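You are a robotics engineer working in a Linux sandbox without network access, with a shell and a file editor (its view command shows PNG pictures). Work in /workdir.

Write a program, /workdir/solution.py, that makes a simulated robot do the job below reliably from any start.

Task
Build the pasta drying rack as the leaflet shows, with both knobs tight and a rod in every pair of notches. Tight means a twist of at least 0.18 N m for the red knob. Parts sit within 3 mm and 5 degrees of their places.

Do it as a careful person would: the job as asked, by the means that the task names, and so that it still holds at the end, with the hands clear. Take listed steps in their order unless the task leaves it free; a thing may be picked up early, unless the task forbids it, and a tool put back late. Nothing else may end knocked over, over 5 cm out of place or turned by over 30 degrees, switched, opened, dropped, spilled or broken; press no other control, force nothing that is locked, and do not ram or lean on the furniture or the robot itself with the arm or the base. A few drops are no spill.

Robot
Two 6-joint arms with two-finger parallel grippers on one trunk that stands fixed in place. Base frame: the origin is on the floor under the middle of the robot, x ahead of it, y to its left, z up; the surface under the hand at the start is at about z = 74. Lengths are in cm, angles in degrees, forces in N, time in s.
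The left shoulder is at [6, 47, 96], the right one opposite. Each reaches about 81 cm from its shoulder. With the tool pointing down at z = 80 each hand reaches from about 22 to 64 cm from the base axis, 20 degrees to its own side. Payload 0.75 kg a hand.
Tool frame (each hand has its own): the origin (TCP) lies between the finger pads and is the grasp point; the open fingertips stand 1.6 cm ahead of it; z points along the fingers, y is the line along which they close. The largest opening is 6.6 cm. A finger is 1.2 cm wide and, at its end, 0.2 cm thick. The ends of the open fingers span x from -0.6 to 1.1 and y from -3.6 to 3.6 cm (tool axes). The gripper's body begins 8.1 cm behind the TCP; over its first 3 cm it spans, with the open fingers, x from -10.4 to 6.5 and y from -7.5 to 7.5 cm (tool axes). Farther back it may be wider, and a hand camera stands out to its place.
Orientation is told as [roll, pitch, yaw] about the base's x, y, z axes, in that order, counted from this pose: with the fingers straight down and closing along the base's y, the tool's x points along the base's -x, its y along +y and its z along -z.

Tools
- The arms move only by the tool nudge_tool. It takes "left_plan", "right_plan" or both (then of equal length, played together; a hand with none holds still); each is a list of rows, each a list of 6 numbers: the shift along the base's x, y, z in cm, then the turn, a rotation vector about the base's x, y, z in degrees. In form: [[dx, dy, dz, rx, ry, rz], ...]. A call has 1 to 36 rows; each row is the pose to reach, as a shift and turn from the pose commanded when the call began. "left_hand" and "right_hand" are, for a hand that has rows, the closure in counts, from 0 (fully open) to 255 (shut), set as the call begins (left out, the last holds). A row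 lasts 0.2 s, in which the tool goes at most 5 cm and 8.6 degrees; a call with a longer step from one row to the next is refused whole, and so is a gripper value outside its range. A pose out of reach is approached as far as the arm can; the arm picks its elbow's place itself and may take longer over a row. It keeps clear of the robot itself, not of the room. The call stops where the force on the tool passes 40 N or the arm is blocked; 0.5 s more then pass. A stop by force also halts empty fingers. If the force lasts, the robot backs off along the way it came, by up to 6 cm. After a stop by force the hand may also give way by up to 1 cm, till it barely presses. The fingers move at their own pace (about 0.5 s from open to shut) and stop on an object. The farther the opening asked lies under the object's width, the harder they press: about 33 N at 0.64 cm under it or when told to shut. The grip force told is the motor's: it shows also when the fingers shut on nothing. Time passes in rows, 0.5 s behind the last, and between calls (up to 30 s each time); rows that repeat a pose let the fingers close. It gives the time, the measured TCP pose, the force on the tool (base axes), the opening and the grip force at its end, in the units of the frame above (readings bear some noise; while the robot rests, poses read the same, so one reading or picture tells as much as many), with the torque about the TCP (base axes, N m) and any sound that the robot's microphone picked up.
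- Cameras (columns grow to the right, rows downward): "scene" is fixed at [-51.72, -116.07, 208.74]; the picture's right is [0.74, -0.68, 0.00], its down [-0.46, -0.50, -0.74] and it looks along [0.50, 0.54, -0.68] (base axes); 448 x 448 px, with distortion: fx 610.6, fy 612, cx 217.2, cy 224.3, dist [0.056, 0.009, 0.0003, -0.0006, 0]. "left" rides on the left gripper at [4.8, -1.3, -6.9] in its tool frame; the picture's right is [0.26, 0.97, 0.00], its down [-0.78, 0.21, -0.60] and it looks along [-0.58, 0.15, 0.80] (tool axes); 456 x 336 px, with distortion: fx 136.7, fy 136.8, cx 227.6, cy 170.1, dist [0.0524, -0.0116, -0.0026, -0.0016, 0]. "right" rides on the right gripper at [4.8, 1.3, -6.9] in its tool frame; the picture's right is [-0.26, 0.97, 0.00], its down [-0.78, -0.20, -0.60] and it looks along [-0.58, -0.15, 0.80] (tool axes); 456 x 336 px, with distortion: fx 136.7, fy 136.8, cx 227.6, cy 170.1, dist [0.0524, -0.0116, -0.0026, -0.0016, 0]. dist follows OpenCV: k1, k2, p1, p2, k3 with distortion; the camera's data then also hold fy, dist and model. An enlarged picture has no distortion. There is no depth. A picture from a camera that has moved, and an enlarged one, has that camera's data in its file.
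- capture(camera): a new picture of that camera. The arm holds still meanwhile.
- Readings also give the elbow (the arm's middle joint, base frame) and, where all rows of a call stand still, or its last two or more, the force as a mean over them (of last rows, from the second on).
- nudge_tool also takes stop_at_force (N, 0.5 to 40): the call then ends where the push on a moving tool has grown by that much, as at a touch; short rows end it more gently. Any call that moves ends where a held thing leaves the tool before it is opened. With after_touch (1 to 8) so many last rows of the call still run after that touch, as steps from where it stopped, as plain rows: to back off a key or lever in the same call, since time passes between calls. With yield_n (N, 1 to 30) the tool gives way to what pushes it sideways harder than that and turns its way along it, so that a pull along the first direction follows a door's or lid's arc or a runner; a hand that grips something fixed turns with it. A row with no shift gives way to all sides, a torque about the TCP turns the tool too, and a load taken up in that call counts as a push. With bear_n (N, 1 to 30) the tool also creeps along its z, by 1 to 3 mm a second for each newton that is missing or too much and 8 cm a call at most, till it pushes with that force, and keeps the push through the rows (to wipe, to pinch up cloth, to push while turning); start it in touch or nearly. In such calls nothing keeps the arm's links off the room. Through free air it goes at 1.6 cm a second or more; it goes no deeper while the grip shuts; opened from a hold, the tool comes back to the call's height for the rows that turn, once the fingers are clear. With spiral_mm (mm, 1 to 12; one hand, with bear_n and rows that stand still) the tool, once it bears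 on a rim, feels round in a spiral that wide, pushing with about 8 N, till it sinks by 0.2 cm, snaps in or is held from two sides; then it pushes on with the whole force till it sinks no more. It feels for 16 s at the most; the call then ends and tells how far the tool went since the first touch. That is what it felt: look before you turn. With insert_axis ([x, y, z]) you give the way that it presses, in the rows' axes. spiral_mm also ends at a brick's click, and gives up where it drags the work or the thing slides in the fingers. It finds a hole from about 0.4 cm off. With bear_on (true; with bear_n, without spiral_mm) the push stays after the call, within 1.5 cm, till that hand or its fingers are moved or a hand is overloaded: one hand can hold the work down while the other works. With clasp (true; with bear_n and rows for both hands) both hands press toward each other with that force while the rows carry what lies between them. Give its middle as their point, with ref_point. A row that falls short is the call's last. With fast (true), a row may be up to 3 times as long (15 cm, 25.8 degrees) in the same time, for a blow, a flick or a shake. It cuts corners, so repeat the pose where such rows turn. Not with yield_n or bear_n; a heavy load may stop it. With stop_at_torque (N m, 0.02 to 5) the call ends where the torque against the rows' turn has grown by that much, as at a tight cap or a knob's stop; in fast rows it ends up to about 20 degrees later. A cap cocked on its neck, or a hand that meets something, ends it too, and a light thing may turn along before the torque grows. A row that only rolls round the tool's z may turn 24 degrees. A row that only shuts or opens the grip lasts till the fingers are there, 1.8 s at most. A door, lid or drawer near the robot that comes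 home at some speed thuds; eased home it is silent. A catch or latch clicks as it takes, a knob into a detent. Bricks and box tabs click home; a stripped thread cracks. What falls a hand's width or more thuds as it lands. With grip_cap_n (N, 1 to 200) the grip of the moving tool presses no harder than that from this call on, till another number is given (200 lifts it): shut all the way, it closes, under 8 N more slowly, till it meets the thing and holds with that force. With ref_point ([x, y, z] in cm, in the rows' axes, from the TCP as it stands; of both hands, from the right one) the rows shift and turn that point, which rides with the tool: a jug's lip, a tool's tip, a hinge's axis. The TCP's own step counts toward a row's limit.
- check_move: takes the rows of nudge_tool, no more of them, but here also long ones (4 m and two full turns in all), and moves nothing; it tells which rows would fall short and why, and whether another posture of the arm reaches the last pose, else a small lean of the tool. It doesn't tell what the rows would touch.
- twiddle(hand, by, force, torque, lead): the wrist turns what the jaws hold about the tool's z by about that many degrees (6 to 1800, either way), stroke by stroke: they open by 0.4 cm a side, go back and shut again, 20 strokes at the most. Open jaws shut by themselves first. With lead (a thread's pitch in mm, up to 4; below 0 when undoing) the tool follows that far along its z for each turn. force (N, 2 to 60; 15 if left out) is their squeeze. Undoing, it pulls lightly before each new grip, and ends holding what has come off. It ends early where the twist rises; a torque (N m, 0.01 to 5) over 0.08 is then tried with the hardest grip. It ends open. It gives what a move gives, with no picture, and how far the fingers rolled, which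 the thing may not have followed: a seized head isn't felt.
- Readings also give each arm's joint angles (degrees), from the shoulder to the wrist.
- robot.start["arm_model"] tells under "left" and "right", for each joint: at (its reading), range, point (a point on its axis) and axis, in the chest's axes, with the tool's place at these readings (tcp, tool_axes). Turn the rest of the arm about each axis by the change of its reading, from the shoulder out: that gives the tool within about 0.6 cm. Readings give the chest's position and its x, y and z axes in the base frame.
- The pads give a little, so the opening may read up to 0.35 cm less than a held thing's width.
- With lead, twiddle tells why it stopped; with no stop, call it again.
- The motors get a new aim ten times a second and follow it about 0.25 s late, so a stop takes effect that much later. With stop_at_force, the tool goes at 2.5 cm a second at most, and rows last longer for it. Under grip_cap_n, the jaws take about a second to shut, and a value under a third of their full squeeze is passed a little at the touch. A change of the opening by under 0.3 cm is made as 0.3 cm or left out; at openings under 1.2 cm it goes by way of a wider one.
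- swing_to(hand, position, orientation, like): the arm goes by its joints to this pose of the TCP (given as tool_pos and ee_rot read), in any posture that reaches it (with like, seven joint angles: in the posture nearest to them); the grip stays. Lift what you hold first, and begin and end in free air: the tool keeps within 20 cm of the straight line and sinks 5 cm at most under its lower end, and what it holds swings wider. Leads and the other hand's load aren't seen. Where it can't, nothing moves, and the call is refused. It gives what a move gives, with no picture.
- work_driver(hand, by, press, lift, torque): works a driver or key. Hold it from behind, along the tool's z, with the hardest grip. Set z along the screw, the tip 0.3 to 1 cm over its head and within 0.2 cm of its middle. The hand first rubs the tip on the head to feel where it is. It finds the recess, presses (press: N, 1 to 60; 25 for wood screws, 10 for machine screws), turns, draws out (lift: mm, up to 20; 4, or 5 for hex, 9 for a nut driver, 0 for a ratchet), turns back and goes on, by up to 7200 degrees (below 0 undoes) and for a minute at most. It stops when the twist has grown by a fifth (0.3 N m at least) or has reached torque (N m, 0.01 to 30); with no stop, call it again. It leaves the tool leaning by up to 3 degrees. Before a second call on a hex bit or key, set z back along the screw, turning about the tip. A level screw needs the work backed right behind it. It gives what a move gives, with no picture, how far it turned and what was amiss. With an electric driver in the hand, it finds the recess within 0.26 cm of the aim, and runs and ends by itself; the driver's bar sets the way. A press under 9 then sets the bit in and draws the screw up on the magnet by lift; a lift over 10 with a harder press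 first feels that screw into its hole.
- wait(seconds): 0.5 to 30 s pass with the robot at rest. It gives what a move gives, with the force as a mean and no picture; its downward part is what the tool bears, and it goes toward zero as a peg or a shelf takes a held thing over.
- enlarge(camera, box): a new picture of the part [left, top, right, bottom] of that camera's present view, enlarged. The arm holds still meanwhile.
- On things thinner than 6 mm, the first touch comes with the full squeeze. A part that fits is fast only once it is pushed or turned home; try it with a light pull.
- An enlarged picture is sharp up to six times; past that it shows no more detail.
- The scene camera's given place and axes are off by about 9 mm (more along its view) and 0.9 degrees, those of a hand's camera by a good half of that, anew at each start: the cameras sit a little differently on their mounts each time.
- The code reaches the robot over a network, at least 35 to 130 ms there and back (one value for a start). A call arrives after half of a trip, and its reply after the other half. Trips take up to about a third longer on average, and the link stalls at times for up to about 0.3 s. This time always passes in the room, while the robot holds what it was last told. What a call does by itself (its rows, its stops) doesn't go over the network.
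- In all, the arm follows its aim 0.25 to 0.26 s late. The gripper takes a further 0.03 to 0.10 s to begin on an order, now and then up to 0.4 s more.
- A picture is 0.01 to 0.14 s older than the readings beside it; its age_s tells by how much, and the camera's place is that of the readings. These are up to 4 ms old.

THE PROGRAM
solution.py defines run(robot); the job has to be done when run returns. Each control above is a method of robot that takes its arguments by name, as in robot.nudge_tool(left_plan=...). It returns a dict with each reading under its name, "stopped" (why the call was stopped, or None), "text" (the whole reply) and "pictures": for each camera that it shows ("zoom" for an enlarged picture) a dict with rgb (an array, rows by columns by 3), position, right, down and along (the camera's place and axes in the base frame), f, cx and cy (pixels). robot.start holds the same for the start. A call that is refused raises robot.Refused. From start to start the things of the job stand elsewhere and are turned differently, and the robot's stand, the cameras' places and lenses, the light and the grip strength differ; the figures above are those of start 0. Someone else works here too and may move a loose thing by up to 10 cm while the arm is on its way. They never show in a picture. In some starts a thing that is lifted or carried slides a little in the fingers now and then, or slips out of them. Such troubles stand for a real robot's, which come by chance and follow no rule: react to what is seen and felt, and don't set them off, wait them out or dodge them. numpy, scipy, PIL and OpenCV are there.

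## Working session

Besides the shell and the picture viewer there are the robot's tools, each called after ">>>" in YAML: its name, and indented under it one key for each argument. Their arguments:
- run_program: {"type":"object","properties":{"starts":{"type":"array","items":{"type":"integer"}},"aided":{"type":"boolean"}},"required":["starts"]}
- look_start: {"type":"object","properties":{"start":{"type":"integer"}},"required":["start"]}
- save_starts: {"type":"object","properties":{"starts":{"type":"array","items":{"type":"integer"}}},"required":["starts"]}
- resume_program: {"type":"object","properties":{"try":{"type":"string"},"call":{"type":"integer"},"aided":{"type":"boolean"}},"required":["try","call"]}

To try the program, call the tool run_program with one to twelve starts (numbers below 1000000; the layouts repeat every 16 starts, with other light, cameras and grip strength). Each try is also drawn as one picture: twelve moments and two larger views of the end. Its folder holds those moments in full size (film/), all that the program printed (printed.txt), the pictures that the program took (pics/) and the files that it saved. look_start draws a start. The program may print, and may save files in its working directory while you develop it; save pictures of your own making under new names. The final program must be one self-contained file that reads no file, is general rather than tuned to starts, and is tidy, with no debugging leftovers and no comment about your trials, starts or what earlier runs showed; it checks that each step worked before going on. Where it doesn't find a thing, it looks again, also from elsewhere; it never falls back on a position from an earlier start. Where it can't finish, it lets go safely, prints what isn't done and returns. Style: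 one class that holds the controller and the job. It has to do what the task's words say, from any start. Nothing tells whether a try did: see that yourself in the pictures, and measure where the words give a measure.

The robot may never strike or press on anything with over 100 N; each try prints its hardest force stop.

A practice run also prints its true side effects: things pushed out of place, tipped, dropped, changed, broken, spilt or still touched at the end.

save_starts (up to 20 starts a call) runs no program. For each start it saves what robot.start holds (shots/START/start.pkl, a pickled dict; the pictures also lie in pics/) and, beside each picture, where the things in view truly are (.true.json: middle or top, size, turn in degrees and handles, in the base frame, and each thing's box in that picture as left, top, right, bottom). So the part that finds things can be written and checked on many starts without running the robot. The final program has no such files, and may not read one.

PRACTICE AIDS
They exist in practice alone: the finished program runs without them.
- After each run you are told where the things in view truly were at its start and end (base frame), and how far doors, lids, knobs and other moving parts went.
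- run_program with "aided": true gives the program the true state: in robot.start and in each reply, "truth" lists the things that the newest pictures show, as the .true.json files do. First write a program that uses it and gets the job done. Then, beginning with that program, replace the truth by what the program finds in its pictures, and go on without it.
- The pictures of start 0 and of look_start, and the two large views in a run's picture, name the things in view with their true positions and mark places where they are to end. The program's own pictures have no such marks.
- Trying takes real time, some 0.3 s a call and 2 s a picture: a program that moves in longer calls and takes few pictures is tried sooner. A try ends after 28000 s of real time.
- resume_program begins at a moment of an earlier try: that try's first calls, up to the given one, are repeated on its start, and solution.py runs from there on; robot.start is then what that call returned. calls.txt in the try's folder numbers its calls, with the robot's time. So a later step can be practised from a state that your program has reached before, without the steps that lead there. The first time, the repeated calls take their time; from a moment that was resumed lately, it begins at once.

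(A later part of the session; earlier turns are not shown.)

```bash
cd /workdir; cat src/i_grasp.py src/b_models.py
```

```text
    # ------------------------------------------------------------------ grasping

    @staticmethod
    def part_grasps():
        """Ways to hold each kind of part, as tool poses in its frame. From `final` ones it can be fitted."""
        def ways(frames, stations, depth, width, play, cost=0.0, final=False, yaws=(0, 180), pitches=(-20, 0, 20)):
            return [(frame @ shift(x, 0, -depth) @ spin("z", yaw) @ spin("y", pitch) @ TOOL_DOWN @ shift(*-FINGERTIP),
                     width, width + play, cost + abs(pitch) / 40, final)
                    for frame in np.reshape(frames, (-1, 4, 4)) for x in stations for yaw in yaws for pitch in pitches]

        round_rod, round_post = SYMMETRY["rod"] @ spin("y", -90), SYMMETRY["upright"] @ spin("y", -90)
        round_bearer = shift(z=0.9) @ spin("x", (0, 180, 90, 270))
        round_knob = SYMMETRY["knob"] @ shift(z=1.1)
        knob_sides = spin("z", np.arange(0, 360, 30)) @ shift(z=1.0) @ spin("y", 90)
        halves, walls = spin("z", (0, 180)), (-10.2, -7.4, -4.6, 4.6, 7.4, 10.2)
        table = {
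            "base": ways(halves @ shift(0, 5.45, 3.05), (0,), 0.42, 0.6, 2.2, pitches=(-10, 0, 10))
            + ways(halves @ shift(13.3, 0, BASE_TOP) @ spin("z", 90), (0,), 0.9, 1.47, 1.6, 1, pitches=(-20, -10, 0, 10, 20)),
            "tray": ways(halves @ shift(0, -4.9, 1.8), (-3.8,), 1.15, 0.2, 2.4, 0, True, yaws=(0,))
            + ways(halves @ shift(0, 4.9, 1.8), (-3.8,), 1.15, 0.2, 2.4, 4, True, yaws=(0,))
            + ways(halves @ shift(8.9, 0, 1.8) @ spin("z", 90), (0,), 1.15, 0.2, 2.4, 5),
            "upright": ways(round_post, (3.7,), 0.7, 2.6, 2.0, 0, True, yaws=(0,), pitches=(21, 27))
            + ways(round_post, (4.3,), 0.7, 2.6, 2.0, 2, True, yaws=(0,), pitches=(15, 21))
            + ways(round_post, (2.5, 8.5, 14.5), 0.7, 2.6, 2.0, 1),
            "bearer": ways(halves @ round_bearer[0], (1,), 0.55, 2.6, 2.0, 0, True, yaws=(0,))
            + ways(halves @ round_bearer[0], (1,), 0.0, 2.6, 2.0, 1, True, yaws=(0,))
            + ways(round_bearer[:2], walls, 0.6, 2.6, 2.0, 2) + ways(round_bearer[2:], (-1.7, 1.7, *walls), 0.8, 1.8, 2.0, 2),
            "knob": ways(round_knob, (-FINGERTIP[0],), 0.6, 3.0, 2.0, 0, True, yaws=(0,), pitches=(0,))
            + ways(round_knob, (0,), 0.6, 3.0, 2.0, 1, yaws=(0,), pitches=(-20, 20))
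            + ways(round_knob @ spin("x", 180), (0,), 0.3, 3.0, 2.0, 2, yaws=(0,)) + ways(knob_sides, (0,), 0.5, 3.0, 2.0, 2),
            "rod": ways(round_rod, (-7.3,), 1.0, 1.0, 1.6, 0, True, yaws=(0,))
            + ways(round_rod, (-7.3,), 0.52, 1.0, 1.6, 2, True, yaws=(0,))
            + ways(round_rod, (-3.5, 0), 1.0, 1.0, 1.6, 1) + ways(round_rod, (-11.7,), 1.0, 1.0, 1.6, 1.5)
            + ways(round_rod, (-11.7, -3.5, 0), 0.52, 1.0, 1.6, 3)}
        names = ("poses", "width", "opening", "cost", "final")
        return {kind: SimpleNamespace(**dict(zip(names, map(np.array, zip(*rows))))) for kind, rows in table.items()}

    def reframe(self, part, change):
        """Describes a symmetric part by an equivalent pose."""
        matrix = np.eye(len(self.cov))
        matrix[part.slot, part.slot] = adjoint(invert(change))
        part.pose, self.cov = part.pose @ change, matrix @ self.cov @ matrix.T

    def level(self, part):
        """Turns the frame of a lying round part about its axis until its x points up."""
        up = self.where(part)[2]
        if part.kind in ("rod", "knob") and abs(up[2]) < 0.7:
            self.reframe(part, turn("z", np.arctan2(up[1], up[0])))

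    def grip_poses(self, kind, pose):
        """The tool's poses for all grasps of a part. Close to the robot's platform they lean away from it."""
        poses = pose @ self.grasps[kind].poses
        near = ramp(poses[:, 0, 3], 27, 23) * ramp(poses[:, 2, 3], 84, 80) * (kind != "base")
        return poses @ shift(*FINGERTIP) @ spin("x", 15 * near * poses[:, 0, 1]) @ shift(*-FINGERTIP)

    def pickings(self, arm, kind, pose, obstacles):
        """What each grasp costs for taking a part from where it lies; inf if it can't be done. Setbacks vary the choice."""
        grasps = self.grasps[kind]
        poses, cost = self.grip_poses(kind, pose), np.full(len(grasps.cost), np.inf)
        index = np.flatnonzero(poses[:, 2, 2] < -0.4)
        poses = poses[index]
        cost[index] = self.rate(arm, [poses @ shift(z=-APPROACH), poses, shift(z=5) @ poses], grasps.opening[index], obstacles)[1]
        cost[index] += 6 * (1 + poses[:, 2, 2]) + max(self.stalls - 1, 0) * self.random.uniform(0, 2, len(index))
        return cost + grasps.cost

    def placings(self, arm, kind, target, holds, obstacles):
        """For each hold: cost, approach joints and symmetry of the best way to put a part at a target."""
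        poses = (target @ SYMMETRY[kind] @ holds[:, None]).reshape(-1, 4, 4)
        cost, joints = np.full(len(poses), np.inf), np.zeros((len(poses), 6))
        index = np.flatnonzero(poses[:, 2, 2] < -0.15)
        poses = poses[index]
        stages, cost[index] = self.rate(arm, [shift(z=4) @ poses, poses, poses @ shift(z=-APPROACH)],
                                        self.grasps[kind].width.max() + RELEASE, obstacles)
        cost[index] += 3 * (1 + poses[:, 2, 2]) + 0.3 * np.abs(stages[0, :, 5])
        joints[index] = stages[0]
        best = cost.reshape(len(holds), -1).argmin(1)
        flat = best + len(SYMMETRY[kind]) * np.arange(len(holds))
        return cost[flat], joints[flat], SYMMETRY[kind][best]

    def meeting(self, giver, kind, hold, wanted):
        """Plans a handover to a grasp of finite `wanted` cost: the giver's joints and the grasp, or None."""
        taker, grasps = self.other(giver), self.grasps[kind]
        ours, theirs = [self.hand_spheres(arm, grasps.opening.max()) for arm in (giver, taker)]
        index = self.random.permutation(np.flatnonzero(np.isfinite(wanted)))[:150]
        holds = invert(hold) @ grasps.poses[index]
        room = np.min([np.linalg.norm(carry(shift(z=a) @ holds @ shift(z=-b), theirs[:, :3])[:, :, None] - ours[:, :3], axis=-1)
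                       - theirs[:, 3:] - ours[:, 3] for a, b in ((0, 0), (3, 0), (0, 3), (0, 6))], (0, 2, 3))
        price = wanted[index] + 4 * np.exp(-room.clip(0))
        keep = [i for i in np.argsort(price) if room[i] > 0.35][:40]
        if not keep:
            return None
        side = np.sign(SHOULDER[giver.name][1])
        x, y, z, yaw, lean, roll = self.random.uniform((26, -8, 90, -10, 0, -180), (42, 20, 108, 120, 100, 180), (900, 6)).T
        poses = upright_tool(x, side * y, z, -side * yaw, lean) @ spin("z", roll)
        joints, cost = self.postures(giver, [poses, poses @ shift(z=-APPROACH)])
        cost += 0.4 * np.abs(joints[0, :, 5]) + (z - 90) / 20
        best = np.argsort(cost)[:200]
        goals = (poses[best, None] @ holds[keep]).reshape(-1, 4, 4)
        answers, extra = self.postures(taker, [goals @ shift(z=-APPROACH), goals])
        total = (cost[best, None] + price[keep]).ravel() + extra + 0.4 * np.abs(answers[0, :, 5])
        obstacles = self.obstacles()
        for choice in np.argsort(total)[:min(150, np.isfinite(total).sum())]:
            give, take = joints[:, best[choice // len(keep)]], answers[:, choice]
            centre = self.forward(giver.name, give[0]) @ invert(hold)
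            ends = carry(centre, np.linspace(*HULLS[kind][:2], 12))
            (a, a_radii), (b, b_radii) = self.body(giver, give[0], 3, False), self.body(taker, take[1], 3, False)
            apart = np.linalg.norm(a[:, None] - b, axis=-1) - a_radii[:, None] - b_radii
            free = [self.clearance(arm, q, 3, obstacles, False, False)[0].min() for arm, q in ((giver, give), (taker, take))]
            free += [self.room(ends, obstacles).min() - 3, apart[-10:].min(), apart[:, -10:].min()]
            if min(free) > 2.5:
                return give[0], index[keep[choice % len(keep)]]
        return None

    def close_on(self, arm, part, index):
        """Goes to a part, finds it anew and shuts the fingers on it by one of its grasps."""
        grasps = self.grasps[part.kind]
        goal = self.grip_poses(part.kind, self.where(part))[index]
        self.travel(arm, self.postures(arm, [goal[None] @ shift(z=-APPROACH), goal[None]])[0][0, 0], grasps.opening[index])
        for back in (APPROACH, 2.5 + (grasps.width[index] > 1.5)):
            self.settle(arm, goal @ shift(z=-back), tolerance=(0.3, 0.3, 0.8), degrees=2, tries=2)
            if not self.track(self.photograph(arm), part, (0.1, 0.1, 0.03 if part.kind == "rod" else 0.002), (0.03, 0.03, 0.5)):
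                self.mislay(part, "is not where it was")
            goal = self.grip_poses(part.kind, self.where(part))[index]
        self.glide(arm, goal, 0.4)
        self.settle(arm, goal, tolerance=(0.3, 0.3, 0.15), degrees=2, tries=1)
        if np.linalg.norm(gap(self.where(arm), goal)[:3]) < 0.8:
            self.set_fingers(arm, 0)
        if not -0.5 < arm.opening - grasps.width[index] < 0.35:
            self.set_fingers(arm, grasps.opening[index])
            self.glide(arm, goal @ shift(z=-APPROACH))
            self.mislay(part, "could not be gripped")

    def mislay(self, part, reason):
        """Gives up on a part's pose; a part in a hand is measured there instead."""
        if part.parent not in self.arms:
            part.lost = True
        raise RuntimeError(f"{part.name} {reason}")

    def take_up(self, arm, part, index):
        """Notes that a part now rides in a hand, centred between the fingers."""
        hold, nominal = self.relation(arm, part)[0], self.grasps[part.kind].poses[index]
        miss = to_twist(invert(nominal) @ hold) * (1, 0, 1, 0, 1, 0)
        self.put(part, arm, invert(nominal @ to_pose(miss)), 0.01, 0.01)
        self.loosen(part, (0.25, 0.06, 0.25), (3, 3, 1.5), self.where(arm))
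        arm.load, arm.grasp, arm.stance, part.fallen = part, index, self.stance(part.kind, invert(nominal)), False

    def stance(self, kind, pose):
        """The middle and the long axis of a part at a pose."""
        shape = self.shapes[kind]
        return carry(pose, (shape.low + shape.high)[None] / 2)[0], pose[:3, 0 if kind in ("tray", "bearer") else 2]

    def holds_well(self, arm):
        """Whether the load still sits in the fingers about as it was to be gripped."""
        (middle, axis), (distance, degrees) = self.stance(arm.load.kind, arm.load.pose), FITTING[arm.load.kind].slide
        return np.linalg.norm(middle - arm.stance[0]) < distance and abs(axis @ arm.stance[1]) > np.cos(np.radians(degrees))

    def in_hand(self, arm):
        """Measures the load in the fingers, however it may have slid, and returns the picture."""
        part, view = arm.load, self.photograph(arm)
        if not self.track(view, part, (0.05, 0.006, 0.05), (0.3, 0.7, 0.12), self.where(arm)):
            x, pitch = np.mgrid[-1.5:2:1.5, -60:61:10].reshape(2, -1)
            pose = part.pose
            if not self.recognise(part, shift(x, 0, 0.8) @ spin("y", pitch) @ shift(z=-0.8) @ pose, [view], 0.4, 3, arm):
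                self.put(part, arm, pose, 0.4, 3)
                raise RuntimeError(f"{part.name} does not show in the {arm.name} hand")
        return view

    def pick(self, arm, part, index):
        if arm.load:
            self.lay_aside(arm, self.where(self.base))
        self.withdraw(self.other(arm))
        self.close_on(arm, part, index)
        self.take_up(arm, part, index)
        self.raise_by(arm, 6)
        self.in_hand(arm)

    def hand_over(self, giver, joints, index):
        part, taker = giver.load, self.other(giver)
        self.withdraw(taker)
        self.travel(giver, joints)
        self.in_hand(giver)
        self.close_on(taker, part, index)
        self.take_up(taker, part, index)
        self.release(giver, 2.0)
        self.withdraw(giver)
        self.in_hand(taker)

    def release(self, arm, play=RELEASE):
        """Opens the fingers a little and draws them back."""
        arm.load = None
        self.set_fingers(arm, arm.opening + play)
        self.glide(arm, self.where(arm) @ shift(z=-APPROACH))

    # ------------------------------------------------------------------ bringing parts to where they are needed

    def parking_place(self, arm, part, hold, site):
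        """Where an arm can lay a part so that the right hand can take it later: its pose and the joints, or None."""
        _, half_length, half_width, lying = LYING[part.kind]
        others = [p for p in self.parts if not p.lost and p is not part and p.parent not in self.arms]
        taken = self.covered(others, 0) | self.reserved | ~self.table | (self.to_rest == 0) | (self.to_leaflet < 3)
        room = self.distances(taken)
        x, y, yaw = np.mgrid[22:73:1.5, -85:10:1.5, 0:360:15 if half_length > 2 else 360].reshape(3, -1)
        spots = shift(x, y, TABLE_Z) @ spin("z", yaw)
        spots = spots[self.lookup(room, spots[:, :3, 3]) > 2 + half_width]
        footprint = np.array([(a, b, 0) for a in np.linspace(-1, 1, 11) for b in (-1, 0, 1)]) * (half_length, half_width, 0)
        free = self.lookup(room, carry(spots, footprint))
        spots, free = spots[free.min(1) > 2.4], free[free.min(1) > 2.4]
        flat = lying[0] @ SYMMETRY[part.kind]
        poses = spots @ flat[np.argmin((flat @ hold)[:, 2, 2])]
        if not len(poses):
            return None
        cost = self.postures(arm, [poses @ hold])[1] + 0.4 * free.mean(1) + 30 * np.exp(-free.min(1))
        cost += np.abs(np.linalg.norm((spots[:, :3, 3] - SHOULDER["right"])[:, :2], axis=1) - 40) / 10
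        order = list(PART_COUNTS)
        later = [(p.kind, self.where(p)) for p in others if order.index(p.kind) >= order.index(part.kind)]
        later += self.rack_obstacles(site, part.kind)
        for _ in range(40):
            choice = cost.argmin()
            if not np.isfinite(cost[choice]):
                break
            pose = poses[choice]
            price, joints, symmetry = self.placings(arm, part.kind, pose, hold[None], self.obstacles(part))
            if price[0] < 7 and self.pickings(self.right, part.kind, pose, later)[self.grasps[part.kind].final].min() < 6:
                return pose @ symmetry[0], joints[0]
            cost[np.linalg.norm((poses - pose) * (10, 10, 10, 1), axis=(1, 2)) < 4.5] = np.inf
        return None

    def lay_down(self, arm, pose, joints):
        part = arm.load
        self.withdraw(self.other(arm))
        self.travel(arm, joints)
        self.track(self.photograph(arm), part, (0.05, 0.006, 0.05), (0.3, 0.7, 0.12), self.where(arm))
        self.glide(arm, shift(z=0.8) @ pose @ invert(part.pose), 0.4)
        self.glide(arm, shift(z=-0.1) @ pose @ invert(part.pose), 0.3, free=False)
        self.put(part, None, advance(pose, gap(pose, self.where(part)) * (1, 1, 0, 0, 0, 1)), (0.3, 0.3, 0.01), (0.03, 0.03, 2))
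        self.release(arm, 2.0)
        if not self.track(self.photograph(arm), part, (0.05, 0.05, 0.05 * (part.kind == "rod")), (0, 0, 0.3)):
            part.fallen = True
            self.mislay(part, "is not where it was laid")

    def lay_aside(self, arm, site):
        place = self.parking_place(arm, arm.load, invert(arm.load.pose), site)
        if not place:
            raise RuntimeError(f"there is no room to lay {arm.load.name} aside")
        self.lay_down(arm, *place)

    def fetch(self, part, wanted, site):
        """Gets a part into the right hand by a grasp of finite `wanted` cost, regrasping if need be."""
        grasps = self.grasps[part.kind]
        for _ in range(7):
            holder = part.parent if part.parent in self.arms else None
            if holder is self.right and np.isfinite(wanted[holder.grasp]) and self.holds_well(holder):
                return
            if holder is None:
                self.pick(*self.best_pick(part, wanted))
                continue
            plan = holder is self.left and self.meeting(holder, part.kind, invert(part.pose), wanted)
            place = not plan and part.kind != "rod" and self.parking_place(holder, part, invert(part.pose), site)
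            if place:
                self.lay_down(holder, *place)
                continue
            for _ in range(0 if plan else 8):
                plan = self.meeting(holder, part.kind, invert(part.pose), grasps.cost + 6 * self.random.random(len(wanted)))
                if plan and (holder is self.left or self.meeting(self.left, part.kind, grasps.poses[plan[1]], wanted)):
                    break
            if not plan:
                break
            self.hand_over(holder, *plan)
        raise RuntimeError(f"{part.name} could not be brought into the right hand")

    def best_pick(self, part, wanted):
        """The arm, part and grasp with which to start fetching a part."""
        self.level(part)
        pose, obstacles = self.where(part), self.obstacles(part)
        right, left = [np.minimum(self.pickings(arm, part.kind, pose, self.walled(obstacles)),
                                  self.pickings(arm, part.kind, pose, obstacles) + 6) for arm in self.arms]
        if np.isfinite(right + wanted).any():
            return self.right, part, np.argmin(right + wanted)
        if part.kind == "rod" or not np.isfinite(right).any():
            for index in np.argsort(left)[:min(12, np.isfinite(left).sum())]:
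                if self.meeting(self.left, part.kind, self.grasps[part.kind].poses[index], wanted):
                    return self.left, part, index
        if not np.isfinite([right, left]).any():
            self.mislay(part, "is out of reach")
        return (self.right, part, right.argmin()) if np.isfinite(right).any() else (self.left, part, left.argmin())
    # ------------------------------------------------------------------ models of the parts

    @staticmethod
    def block(x, y, z, material, top=None, drawn=True):
        """A box, or with `top` (x and y at the second z) a tapered one. A lone number means +-."""
        x, y, z, top_x, top_y = [(-v, v) if np.isscalar(v) else v for v in (x, y, z, *(top or (x, y)))]
        corners = [[[(a, b, c) for a in xs] for b in ys] for xs, ys, c in ((x, y, z[0]), (top_x, top_y, z[1]))]
        return np.array(corners, float), material, drawn

    @staticmethod
    def shape(blocks=(), profile=(), material=None):
        """Bounding planes and edge points of blocks, with a round piece whose profile gives radii along z."""
        normals, offsets, points, steps = [], [], [np.zeros((0, 3))], [np.zeros((0, 3))]
        for corners, _, drawn in blocks:
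            for axis in range(3):
                faces = np.moveaxis(corners, axis, 0)
                for face in faces:
                    normal = np.cross(face[1, 1] - face[0, 0], face[1, 0] - face[0, 1])
                    normal *= np.sign(normal @ (face.mean((0, 1)) - corners.mean((0, 1, 2)))) / np.linalg.norm(normal)
                    normals.append(normal)
                    offsets.append(normal @ face[0, 0])
                for start, end in zip(faces[0].reshape(4, 3), faces[1].reshape(4, 3)):
                    count = int(np.linalg.norm(end - start) / 0.15)
                    if drawn and count > 1:
                        points.append(start + (end - start) * np.arange(1, count)[:, None] / count)
                        steps.append(np.tile((end - start) / count, (count - 1, 1)))
        extent = np.vstack([corners.reshape(-1, 3) for corners, _, _ in blocks] + [[(-r, -r, z), (r, r, z)] for z, r in profile])
        return SimpleNamespace(normals=np.array(normals), offsets=np.array(offsets), profile=profile, material=material,
                               materials=np.array([b[1] for b in blocks]), points=np.vstack(points),
                               steps=np.vstack(steps), low=extent.min(0), high=extent.max(0))

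    def part_shapes(self):
        block = self.block
        inner, outer, board, rail = SOCKET_X - SOCKET_HALF, SOCKET_X + SOCKET_HALF, (0, BASE_TOP), (BASE_TOP, 3.05)
        base = [block(inner, 6.5, board, PINE)]
        walls = [0.83, *np.add.outer(NOTCHES, (-NOTCH_HALF, NOTCH_HALF)).ravel(), 12.9]
        bearer = []
        for s in (-1, 1):
            base += [block((s * outer, s * 14), 6.5, board, PINE),
                     block((inner, outer), (s * SOCKET_HALF, s * 6.5), board, PINE),
                     block((-inner, -outer), (s * SOCKET_HALF, s * 6.5), board, PINE),
                     block((s * inner, s * outer), SOCKET_HALF, (0, 0.5), PINE, drawn=False),
                     block((s * 9.15, s * 9.75), 3.5, rail, WALNUT), block(7, (s * 5.15, s * 5.75), rail, WALNUT)]
            bearer += [block(walls[0], (s * walls[0], s * 1.3), (0, BEARER_TOP), WALNUT)]
            bearer += [block((s * walls[0], s * walls[-1]), 1.3, (0, NOTCH_FLOOR), WALNUT)]
            for a, b in s * np.reshape(walls, (-1, 2)):
                ridge = (a + 0.15 * s * (abs(a) > 1), b - 0.15 * s * (abs(b) < 12))
                bearer += [block((a, b), 1.3, (NOTCH_FLOOR, 1.55), WALNUT),
                           block((a, b), 1.3, (1.55, BEARER_TOP), WALNUT, top=(ridge, 1.3))]
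        head = POST_LENGTH + HEAD_TENON
        upright = [block(1.29, 1.29, (0, POST_LENGTH), PINE), block(1, 1, (0, 0.2 - FOOT_TENON), PINE),
                   block(1, 1, (0.2 - FOOT_TENON, -FOOT_TENON), PINE, top=(0.85, 0.85)),
                   block(0.8, 0.8, (POST_LENGTH, head - 0.2), PINE),
                   block(0.8, 0.8, (head - 0.2, head), PINE, top=(0.65, 0.65))]
        tray = [block(9.02, 4.45, (1.779, 1.78), STEEL), block(8.45, 5.02, (1.779, 1.78), STEEL),
                block(8.9, 4.9, (1.777, 1.778), STEEL, drawn=False), block(8.9, 4.9, (0, 1.77), ANY, drawn=False)]
        bead = [(13.4, ROD_RADIUS), (13.7, 0.73), (14.2, 0.73), (14.6, 0.35)]
        return {"base": self.shape(base), "tray": self.shape(tray), "bearer": self.shape(bearer),
                "upright": self.shape(upright, [(head, 0.29), (POST_LENGTH + BEARER_TOP + STUD, 0.29)], STEEL),
                "knob": self.shape((), [(0, 1.36), (0.6, 1.515), (1.74, 1.515), (2.2, 1.11)], RED),
                "rod": self.shape((), [(-z, r) for z, r in bead[::-1]] + bead, PINE)}

    def finger_shape(self, opening):
        """Both fingers as tapered blocks, from sections of (z, x span, y span beyond the opening)."""
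        sections = [(1.46, (-0.2, 0.79), (0, 0.16)), (-2.0, (-1.47, 1.44), (0.34, 1.73)),
                    (-3.4, (-2.1, 1.8), (0.4, 2.4)), (-5.0, (-3.2, 2.7), (0.5, 2.7)), (-8.0, (-3.2, 2.7), (0.5, 2.7))]
        return self.shape([self.block(x0, s * (opening / 2 + np.array(y0)), (z0, z1), BLACK, drawn=z0 > 0,
                                      top=(x1, s * (opening / 2 + np.array(y1))))
                           for (z0, x0, y0), (z1, x1, y1) in zip(sections, sections[1:]) for s in (-1, 1)])
```

```bash
cd /workdir; cat src/c_vision.py src/d_kin.py dev/dbg.py dev/wrap.py dev/mock.py dev/lg.sh dev/ctx.sh dev/ed.py
```

```text
    # ------------------------------------------------------------------ fitting models to pictures

    @staticmethod
    def project(view, points):
        return points[..., :2] / np.maximum(points[..., 2:], 0.3) * view.focal + view.centre

    @staticmethod
    def rays(view, pixels):
        return np.c_[(pixels - view.centre) / view.focal, np.ones(len(pixels))]

    @staticmethod
    def tints(image):
        """For a sample of pixels: the logarithms of red and of blue over green, and the brightness."""
        colours = cv2.blur(image.astype(np.float32), (3, 3))[::3, ::3].reshape(-1, 3) + 4
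        return np.c_[np.log(colours[:, [0, 2]] / colours[:, [1]]), colours.mean(1)]

    @staticmethod
    def likeness(colours, green):
        """How much colours look like each material, given the table's colour in this camera."""
        colours = np.maximum(colours, 0) + 4
        u = np.log(colours[..., 0] / colours[..., 1]) - green[0] - 0.27
        v = np.log(colours[..., 2] / colours[..., 1]) - green[1] - 0.15
        light = np.log(colours.sum(-1) / 3 / green[2])
        redness = u + 0.55 * v
        red = ramp(redness, 0.38, 0.5)
        grey = ramp(np.abs(u), 0.16, 0.09) * ramp(v, -0.2, -0.12)
        black = grey * ramp(light, -0.3, -0.55)
        pine = ramp(u, -0.04, 0.04) * ramp(v, -0.09, -0.17) * ramp(redness, 0.1, 0.02)
        walnut = ramp(u, 0.02, 0.1) * ramp(redness, -0.02, 0.06) * ramp(light, 0.35, 0.1)
        walnut = np.maximum(walnut, ramp(light, -0.65, -0.9) * ramp(u, -0.2, -0.08)) * (1 - red)
        return np.stack([pine, walnut, red, grey * ramp(light, -0.6, -0.3), black, np.ones_like(u),
                         ramp(u, -0.06, -0.16)], -1)

    @staticmethod
    def cast(things, rays):
        """Depth, material and face normal of what each camera ray meets first."""
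        depth, material, normal = np.full(len(rays), 1e3), np.full(len(rays), ANY), np.zeros((len(rays), 3))

        def note(index, distance, hit, stuff, face):
            hit = hit & (distance > 0) & (distance < depth[index])
            depth[index[hit]] = distance[hit]
            material[index[hit]] = np.broadcast_to(stuff, hit.shape)[hit]
            normal[index[hit]] = np.broadcast_to(face, hit.shape + (3,))[hit]

        for shape, pose in things:
            origin, way = -pose[:3, 3] @ pose[:3, :3], rays @ pose[:3, :3] + 1e-9
            a, b = (shape.low - origin) / way, (shape.high - origin) / way
            index = np.flatnonzero(np.maximum(np.minimum(a, b).max(1), 0) < np.maximum(a, b).min(1))
            way = way[index]
            if not len(index):
                continue
            if len(shape.materials):
                slope = (way @ shape.normals.T).reshape(len(way), -1, 6)
                reach = (shape.offsets - shape.normals @ origin).reshape(-1, 6) / slope
                entries = np.where(slope < 0, reach, -1e9)
                entry = entries.max(2)
                entry[(entry > np.where(slope > 0, reach, 1e9).min(2)) | (entry < 0)] = 1e4
                rows, first = np.arange(len(way)), entry.argmin(1)
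                face = shape.normals[6 * first + entries[rows, first].argmax(1)] @ pose[:3, :3].T
                note(index, entry[rows, first], True, shape.materials[first], face)
            for (z0, r0), (z1, r1) in zip(shape.profile, shape.profile[1:]):
                taper = (r1 - r0) / (z1 - z0)
                radius, growth = r0 + taper * (origin[2] - z0), taper * way[:, 2]
                square, along = (way[:, :2] ** 2).sum(1) - growth ** 2, way[:, :2] @ origin[:2] - radius * growth
                chord = along ** 2 - square * (origin[:2] @ origin[:2] - radius ** 2)
                entry = (-along - np.sqrt(np.maximum(chord, 0))) / square
                z = origin[2] + entry * way[:, 2]
                note(index, entry, (chord > 0) & (z > z0) & (z < z1), shape.material, -taper * pose[:3, 2])
            for (z, radius), side in zip([*shape.profile[:1], *shape.profile[-1:]], (-2, 2)):
                entry = (z - origin[2]) / way[:, 2]
                hit = np.linalg.norm(origin[:2] + entry[:, None] * way[:, :2], axis=1) < radius
                note(index, entry, hit, shape.material, side * pose[:3, 2])
        return depth, material, normal

    @staticmethod
    def outline(shape, pose):
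        """Points on a shape's edges and on the contours of its round pieces, with their tangents."""
        eye = -pose[:3, 3] @ pose[:3, :3]
        curves = []
        for z, radius in shape.profile:
            angle = np.arange(0, 2 * np.pi, 0.1 / radius)
            curves.append(np.c_[radius * np.cos(angle), radius * np.sin(angle), np.full(len(angle), z)])
        for (z0, r0), (z1, r1) in zip(shape.profile, shape.profile[1:]):
            z, taper = np.arange(z0 + 0.04, z1, 0.09), (r1 - r0) / (z1 - z0)
            grazing = (r0 + taper * (eye[2] - z0)) / np.hypot(*eye[:2])
            for side in (-1, 1) if abs(grazing) < 1 else ():
                angle = np.arctan2(eye[1], eye[0]) + side * np.arccos(grazing)
                curves.append(np.c_[np.outer(r0 + taper * (z - z0), (np.cos(angle), np.sin(angle))), z])
        curves = [curve for curve in curves if len(curve) > 2]
        return (np.vstack([shape.points] + curves),
                np.vstack([shape.steps] + [np.gradient(curve, axis=0) for curve in curves]))

    def visible_edges(self, view, shape, pose, others):
        """Evenly spread edge points that should show in the picture, and the materials beside them."""
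        points, steps = self.outline(shape, pose)
        seen = carry(pose, points)
        pixels = self.project(view, seen)
        tangent = self.project(view, carry(pose, points + steps)) - pixels
        length = np.linalg.norm(tangent, axis=1)
        keep = np.flatnonzero((seen[:, 2] > 1.5) & (pixels > 3).all(1) & (pixels < view.size - 4).all(1)
                              & (length * seen[:, 2] > 0.015 * view.focal))
        spacing = np.clip(length[keep].sum() / 900, 2.5, 7)
        keep = keep[np.diff(np.cumsum(length[keep]) // spacing, prepend=-1) > 0]
        pixels, tangent, distance = pixels[keep], tangent[keep] / length[keep, None], seen[keep, 2]
        normal = tangent[:, ::-1] * (-1, 1)
        probes = np.vstack([pixels + side * normal for side in (-0.1, 0.1, -2.0, 2.0)])
        depth, material, face = [a.reshape((4, len(keep)) + a.shape[1:])
                                 for a in self.cast([(shape, pose)] + others, self.rays(view, probes))]

        def bends(i, j):
            return np.abs(face[i] - face[j]).sum(1) > 0.5

        border = material[0] != material[1]
        crease = (bends(0, 1) | (np.abs(depth[0] - depth[1]) > 0.3)) & ~bends(0, 2) & ~bends(1, 3)
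        good = ((np.abs(depth[:2].min(0) - distance) < 0.15 + 0.012 * distance) & (border | crease)
                & (material[0] == material[2]) & (material[1] == material[3]))
        if BLACK not in shape.materials:
            good &= (material != BLACK).all(0)
        return SimpleNamespace(index=keep[good], points=points[keep[good]], pixels=pixels[good], normal=normal[good],
                               tangent=tangent[good], sides=material[:2, good], border=border[good],
                               outward=(np.sign(depth[3] - depth[2]) * border * view.focal / distance)[good])

    def match_edges(self, view, edges, reach):
        """Adds to each edge point its likeliest places along its normal, within `reach` pixels."""
        offsets = np.arange(-reach - 3, reach + 3.01, 0.5)
        line = edges.pixels[:, None] + offsets[:, None] * edges.normal[:, None]
        colours = sum(cv2.remap(view.image, (line + side * edges.tangent[:, None]).astype(np.float32), None,
                                cv2.INTER_LINEAR, borderMode=cv2.BORDER_REPLICATE) for side in (-1.2, 0, 1.2)) / 3
        like, rows = self.likeness(colours, view.green), np.arange(len(line))
        before, after = like[rows, :, edges.sides[0]], like[rows, :, edges.sides[1]]
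        before, after = [np.where((side == ANY)[:, None], 1 - 0.85 * other, own)
                         for side, own, other in zip(edges.sides, (before, after), (after, before))]
        agreement = (0.5 * (before[:, :-12] + before[:, 2:-10]) + 0.03) * (0.5 * (after[:, 12:] + after[:, 10:-2]) + 0.03)
        slope = np.linalg.norm(colours[:, 2:] - colours[:, :-2], axis=2)
        left, peak, right = slope[:, 4:-6], slope[:, 5:-5], slope[:, 6:-4]
        strength = np.where(edges.border[:, None], peak ** 2 / (peak ** 2 + 30), 0.5 * peak ** 2 / (peak ** 2 + 120))
        score = strength * agreement * ((peak >= left) & (peak > right))
        best = rows[:, None], np.argsort(-score, 1)[:, :4]
        fine = np.clip(0.25 * (left - right)[best] / np.minimum((left + right - 2 * peak)[best], -1e-6), -0.5, 0.5)
        edges.found = (edges.pixels * edges.normal).sum(1)[:, None] + offsets[6:-6][best[1]] + fine
        edges.score = score[best]

    def edge_errors(self, view, edges, pose, sigma):
        """Pixel error, weight and derivative by the part's own twist, for each edge point."""
        seen = carry(pose, edges.points)
        misses = edges.found - (self.project(view, seen) * edges.normal).sum(1)[:, None]
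        shares = edges.score * np.exp(-0.5 * (misses / sigma) ** 2)
        shares /= shares.sum(1, keepdims=True) + 0.15
        weight = shares.sum(1)
        slope = np.c_[edges.normal, -(edges.normal * seen[:, :2]).sum(1) / seen[:, 2]]
        slope = slope * view.focal / seen[:, 2:] @ pose[:3, :3]
        return (shares * misses).sum(1) / (weight + 1e-9), weight, np.c_[slope, np.cross(edges.points, slope)]

    def fit(self, view, shape, guess, spread, others):
        """Fits a shape whose pose in the camera is `guess` with covariance `spread`; None if out of sight."""
        pose, stiffness, reach = guess, np.linalg.inv(spread), None
        while True:
            edges = self.visible_edges(view, shape, pose, others)
            if edges.border.sum() < 10:
                return None
            if reach is None:
                self.match_edges(view, edges, 3)
                slope = self.edge_errors(view, edges, pose, 1)[2]
                reach = int(np.clip(2.5 * np.sqrt(np.percentile((slope @ spread * slope).sum(1), 80)), 5, 40))
            self.match_edges(view, edges, reach)
            for sigma in np.geomspace(max(0.6 * reach, 1), max(0.2 * reach, 0.7), 6):
                error, weight, slope = self.edge_errors(view, edges, pose, sigma)
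                pull = slope.T * weight / (2 * sigma) ** 2
                back = stiffness @ to_twist(invert(pose) @ guess)
                pose = pose @ to_pose(np.linalg.solve(pull @ slope + stiffness, pull @ error + back))
            if reach <= 3:
                break
            reach = max(3, int(reach / 2.2))
        error, weight, slope = self.edge_errors(view, edges, pose, 0.8)
        pull = slope.T * weight / 1.2 ** 2
        swell = edges.outward * weight / 1.2 ** 2  # the whole outline may look a hair thicker or thinner
        pull -= np.outer(slope.T @ swell, swell) / (swell @ edges.outward + (0.012 + 0.0007 * guess[2, 3]) ** -2)
        rim = slope[edges.border]
        weakest = eigvalsh(rim.T * weight[edges.border] @ rim + stiffness, rim.T @ rim + 2 * stiffness)[0]
        return SimpleNamespace(pose=pose, information=pull @ slope, gradient=pull @ error, edges=edges, weight=weight,
                               count=len(rim), quality=float(weight[edges.border].mean()), weakest=weakest)

    # ------------------------------------------------------------------ kinematics

    @staticmethod
    def links(hand, joints):
        """Frames after each of the six joints, and last the tool's, for one or many joint sets."""
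        q = np.moveaxis(joints, -1, 0)
        waist = shift(*SHOULDER[hand]) @ turn("z", q[0])
        upper = waist @ turn("y", q[1] + ELBOW_BEND)
        elbow = upper @ shift(z=UPPER_ARM) @ turn("y", q[2] - ELBOW_BEND - np.pi / 2)
        forearm = elbow @ shift(x=FOREARM) @ turn("x", q[3])
        wrist = forearm @ turn("y", q[4])
        flange = wrist @ turn("x", q[5])
        return waist, upper, elbow, forearm, wrist, flange, flange @ shift(x=HAND) @ spin("y", 90)

    def forward(self, hand, joints):
        return self.links(hand, joints)[-1]

    @staticmethod
    def inverse(hand, pose, roll=0.0):
        """Elbow-up joint angles for tool pose(s), with the forearm's roll on the side of `roll`."""
        wrist = pose[..., :3, 3] - HAND * pose[..., :3, 2] - SHOULDER[hand]
        waist, span = np.arctan2(wrist[..., 1], wrist[..., 0]), np.linalg.norm(wrist, axis=-1)
        slant = np.arccos(wrist[..., 2] / span)
        upper = slant - np.arccos(np.clip((UPPER_ARM ** 2 + span ** 2 - FOREARM ** 2) / (2 * UPPER_ARM * span), -1, 1))
        fore = slant + np.arccos(np.clip((FOREARM ** 2 + span ** 2 - UPPER_ARM ** 2) / (2 * FOREARM * span), -1, 1))
        m = turn("y", np.pi / 2 - fore) @ turn("z", -waist) @ pose @ spin("y", -90)
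        side = np.where(np.cos(np.arctan2(m[..., 1, 0], -m[..., 2, 0]) - roll) < 0, -1, 1)
        return np.stack([waist, upper - ELBOW_BEND, fore - upper + ELBOW_BEND,
                         np.arctan2(side * m[..., 1, 0], -side * m[..., 2, 0]),
                         side * np.arccos(np.clip(m[..., 0, 0], -1, 1)),
                         np.arctan2(side * m[..., 0, 1], side * m[..., 0, 2])], -1)

    def joint_twists(self, hand, joints, pose):
        """How a pose that rides on the tool moves, in its own axes, as each joint turns."""
        back = invert(pose)
        return np.array([adjoint(back @ frame)[:, 3 + axis]
                         for frame, axis in zip(self.links(hand, joints), (2, 1, 1, 0, 1, 0))]).T

import os; os.environ['OMP_NUM_THREADS']=os.environ['OPENBLAS_NUM_THREADS']='1'
import sys; sys.path[:0]=['/workdir','/workdir/dev']
from rack import *
import pickle,time,traceback
np.set_printoptions(linewidth=220,suppress=True,precision=2)
cv2.setNumThreads(1)
def tw(t): return np.r_[t[:3],np.degrees(t[3:])]
class Dbg(RackBuilder):
    last=None; n=0; t=0; npic=0; logf=None; cur=None; truth=None
    def log(s,*a):
        if s.logf is None: s.logf=open('log.txt','a')
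        print(f'[{s.n} {s.t:.0f}s]',*a,file=s.logf,flush=True)
    def call(s,tool,**k):
        s.n+=1; r=super().call(tool,**k); s.last=r if 'time' in r else s.last
        if 'time' in r: s.t=r['time']
        if r.get('truth'): s.truth=r['truth']
        extra=[l for l in r['text'].split('\n') if not l.startswith(('left_','right_','chest','time','right joints','left joints','stops so'))] if tool!='enlarge' else []
        if extra: s.log('REPLY',tool,extra)
        return r
    def flush(s):
        if s.cur is not None: cv2.imwrite(f'v{s.cur.id:03d}.jpg',s.cur.canvas[...,::-1],[1,88]); s.cur=None
    def photograph(s,arm,points=None):
        s.flush(); v=super().photograph(arm,points); s.npic+=1; v.id=s.npic; v.canvas=np.clip(255*(v.image/255)**0.8,0,255).astype(np.uint8); s.cur=v
        with open('views.pkl','ab') as fh: pickle.dump((v.id,v.arm.name,v.image.round().astype(np.uint8),v.green,v.focal,v.centre,v.joints,s.cov.astype(np.float32),[(x.pose,x.parent and x.parent.name,x.lost,getattr(x,'bias',None),getattr(x,'opening',None)) for x in s.things]),fh)
        cv2.putText(v.canvas,f'{v.id} c{s.n}',(3,12),0,0.45,(255,255,0)); return v
    def accept(s,view,thing,f):
        before=s.relation(thing,view.arm.camera,view)[0]; ok=super().accept(view,thing,f)
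        if f is not None:
            s.log('  v',view.id,thing.name,'OK' if ok else 'BAD',f'q={f.quality:.2f}/{f.weakest:.2f} n={f.count}','d',tw(to_twist(invert(before)@f.pose)))
            for q,w in zip(s.project(view,carry(f.pose,f.edges.points)),f.weight): cv2.circle(view.canvas,(int(q[0]*8),int(q[1]*8)),6,(0,255,255) if w>0.4 else (255,0,0),-1,cv2.LINE_AA,3)
            if view is not s.cur: s.flush(); s.cur=view
        return ok
    def drive(s,arm,path,*a,**k):
        t=s.t; ok=super().drive(arm,path,*a,**k)
        s.log(' drive',arm.name,len(path),f'{s.t-t:.1f}s','' if ok else 'FAILED','at',s.where(arm)[:3,3],'miss',tw(gap(s.where(arm),s.forward(arm.name,path[-1]))),'q',np.degrees(path[-1]-arm.joints-arm.bias),'F',s.last[arm.name+'_wrist_force'],'o',arm.opening)
        return ok
    def play(s,arm,aims,**k):
        a0=arm.aim; ok=super().play(arm,aims,**k)
        if not ok: s.log('PLAYFAIL from',np.degrees(a0),'at',np.degrees(arm.joints),'to',np.degrees(aims[-1]))
        return ok
    def start_thread(s,seat):
        ok=super().start_thread(seat); s.log('THREAD',ok,tw(gap(s.target(seat),s.where(s.right.load)))); return ok
    def roll(s,arm,*a,**k):
        ok=super().roll(arm,*a,**k); s.log(' rolled',ok,round(np.degrees(arm.joints[5])),'twist',round(arm.twist,2),'o',arm.opening,'z',round(s.where(arm)[2,3],2)); return ok
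    def regrip(s,seat):
        h=super().regrip(seat); s.log(' regrip',round(h,2)); return h
    def lower_into(s,seat):
        ok=super().lower_into(seat); s.log('LOWERED',ok,tw(gap(s.target(seat),s.where(s.right.load)))); return ok
    def settle(s,arm,goal,point=FINGERTIP,*a,**k):
        ok=super().settle(arm,goal,point,*a,**k); s.log(' settled',ok,tw(gap(s.where(arm)@shift(*point),goal@shift(*point)))); return ok
    def push(s,arm,point,force):
        super().push(arm,point,force); s.log(' pushed',force,s.where(arm)[:3,3],s.last[arm.name+'_wrist_force'])
    def fill(s,seat):
        s.log('FILL',seat.kind); super().fill(seat); s.log('FILLED',seat.part.name,f'{s.misfit(seat):.2f}',tw(gap(s.target(seat),s.where(seat.part)))); s.dump(f'f{sum(x.part is not None for x in s.seats):02d}.pkl')
    def close_on(s,arm,part,index):
        s.log('GRASP',arm.name,part.name,index); super().close_on(arm,part,index); s.log(' gripped',arm.opening)
    def lay_down(s,arm,pose,j):
        s.log('LAY',arm.name,arm.load.name,pose[:3,3]); super().lay_down(arm,pose,j)
    def slide_base(s,site):
        s.log('SLIDE',tw(to_twist(site))); super().slide_base(site); s.log('SLID',tw(gap(site,s.where(s.base))))
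    def prepare_site(s):
        super().prepare_site(); s.dump('f00.pkl')
    def attempt(s,*steps):
        try:
            for st in steps: st()
            return True
        except (RuntimeError,ValueError,s.robot.Refused) as e:
            s.log('SETBACK',repr(e),[f.name for f in traceback.extract_tb(e.__traceback__) if 'rack' in f.filename]); s.dump(f'set{s.n}.pkl'); s.nset=getattr(s,'nset',0)+1
            if s.nset<5: print(s.n,e)
            return False
    def inspect(s):
        s.log('INSPECT'); super().inspect()
        for x in s.seats:
            if x.part: s.log(' seat',x.part.name,f'{s.misfit(x):.2f}','own',tw(gap(s.target(x),s.where(x.part)))[:3],'base',tw(to_twist(invert(s.where(s.base)@x.pose)@s.where(x.part))))
        s.log('INSPECTED',sum(x.done for x in s.seats),'lost',[p.name for p in s.parts if p.lost])
    def wring(s,f):
        t=super().wring(f); s.log('WRUNG',round(t,2),'friction',round(f,2)); return t
    def take_stock(s,views):
        first=s.table is None; super().take_stock(views); s.report(); s.dump('stock.pkl' if first else f'stock{s.n}.pkl')
    def report(s):
        for a in s.arms: s.log(a.name,'bias',np.degrees(a.bias),'sd',np.degrees(np.sqrt(np.diag(s.cov)[a.slot])),'cam',a.camera.pose[:3,3])
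        for p in s.parts:
            W=s.where(p); ax=W[:3,2 if p.kind in('rod','upright') else 0]
            s.log(p.name,'LOST' if p.lost else '',s.middle(p),round(np.degrees(np.arctan2(ax[1],ax[0])),1),'on',p.parent and p.parent.name)
    def dump(s,name,**extra):
        d={k:v for k,v in s.__dict__.items() if k not in('robot','logf','cur','shapes','grasps','last','lastfit')}; d['extra']=extra
        pickle.dump(d,open(name,'wb')); s.log('DUMP',name,'call',s.n)
    @classmethod
    def load(c,name,robot=None):
        s=c.__new__(c); s.__dict__.update(pickle.load(open(name,'rb'))); s.robot=robot; s.shapes=s.part_shapes(); s.grasps=s.part_grasps()
        if not hasattr(s,'seats'): s.base=s.parts[0]; s.seats=s.rack_seats(); s.reserved=np.zeros(MAP_X.shape,bool)
        old=s.seats; s.seats=s.rack_seats()
        for a,c in zip(old,s.seats):
            c.part=a.part; c.done=getattr(a,'done',a.part is not None)
            if a.part: a.part.seat=c
        for p in s.parts: p.shape=s.shapes[p.kind]; p.fallen=getattr(p,'fallen',False); p.spot=getattr(p,'spot',None)
        s.stalls=getattr(s,'stalls',0)
        for a in s.arms: a.gripping=getattr(a,'gripping',False)
        if robot: s.last=robot.start; s.note(robot.start)
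        return s
    def scene_shot(s,name,p,half=37):
        if not hasattr(s,'scam'): s.scam={k:v for k,v in s.call('capture',camera='scene')['pictures']['scene'].items() if k!='rgb'}
        c=s.scam; d=p-np.array(c['position']); z=d@c['along']; u=c['cx']+c['f']*(d@c['right'])/z; v=c['cy']+c['f']*(d@c['down'])/z
        im=s.call('enlarge',camera='scene',box=[int(u-half),int(v-half),int(u+half),int(v+half)])['pictures']['zoom']['rgb']; cv2.imwrite(f's_{name}.png',im[...,::-1])
    def st(s,t,seat,part): s.log(t,tw(gap(s.target(seat),s.where(part))),'F',s.last['right_wrist_force'],'M',s.last['right_moment'],'q6',round(np.degrees(s.right.joints[5]),1),'o',s.right.opening)
import sys; sys.path.insert(0,'/workdir/dev')
from dbg import *
def run(robot):
    b=Dbg(robot)
    try: b.build()
    except Exception: b.log(traceback.format_exc()); print('EXC')
    b.flush()
from dbg import *
class Mock(Dbg):
    grip=0; rows=0
    def call(s,tool,**k): s.n+=1; return {'stopped':'x','text':''}
    def play(s,arm,aims,**o):
        s.n+=1; s.t+=0.5+0.2*len(aims); s.last={a.name+'_wrist_force':0 for a in s.arms}
        c=o.get(arm.name+'_hand')
        if c is not None: arm.opening=s.grip if c==255 else 6.6*(1-c/255)
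        q=aims[-1]-arm.lag-arm.trim
        for _ in range(3): j=q-s.sag(arm,q if _==0 else j)
        arm.twist=0
        if c is not None: arm.gripping=c==255
        if c is None or len(aims)>1: arm.joints=j
        arm.aim=aims[-1]; return True
    def close_on(s,arm,part,index): s.grip=s.grasps[part.kind].width[index]; super().close_on(arm,part,index)
    def photograph(s,arm,points=None): s.npic+=1; s.n+=1
    def measure(s,v,t): return True
    def follow(s,v,m): return [True]*len(m)
    def start_thread(s,seat): s.line_up(seat); return True
    def tighten(s,seat): s.roll(s.right,160,23); seat.part.pose=seat.part.pose@shift(z=-0.5)
    def dump(s,*a,**k): pass
if __name__=='__main__':
    Dbg.__init__(Mock.__new__(Mock),SimpleNamespace(start=pickle.load(open('/workdir/shots/0/start.pkl','rb'))))
    for d in sys.argv[1:]:
        os.chdir('/workdir/runs/'+d); b=Mock.load('stock.pkl'); b.logf=open('mock.txt','w'); t=time.time(); b.t=0
        try:
            b.assemble()
            r='ok'
        except Exception: r=traceback.format_exc()[-400:]
        L=open('mock.txt').read()
        print(d,r,f'cpu {time.time()-t:.0f}s sim {b.t:.0f}s calls {b.n} pics {b.npic} grasps',L.count('GRASP'),'lays',L.count('LAY'),'slides',L.count('SLIDE'),flush=True)
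#!/bin/bash
# lg.sh run_start [from-regex] [to-regex]: compact log
sed -n "/${2:-DUMP}/,/${3:-ZZZZ}/p" /workdir/runs/$1/log.txt | grep -v 'out of sight' | sed 's/  */ /g; s/ q \[[^]]*\]//; s/\[ /[/g; s/ \]/]/g' | cut -c1-${W:-150}
#!/bin/bash
# ctx.sh run regex before after
f=/workdir/runs/$1/log.txt; n=$(grep -n -m1 "$2" $f | cut -d: -f1)
sed -n "$((n>$3?n-$3:1)),$((n+$4))p" $f | grep -v "${X:-settled\|DUMP}" | sed 's/  */ /g; s/ q \[[^]]*\]//; s/\[ /[/g; s/ \]/]/g; s/\([ []\)-0\.\([] ]\)/\10\2/g; s/\([ []\)-0\.\([] ]\)/\10\2/g' | cut -c1-${W:-140}
def sub(p,a,b):
    p='/workdir/src/'+p+'.py' if '/' not in p else p
    t=open(p).read(); assert a in t,(p,a); open(p,'w').write(t.replace(a,b))
```

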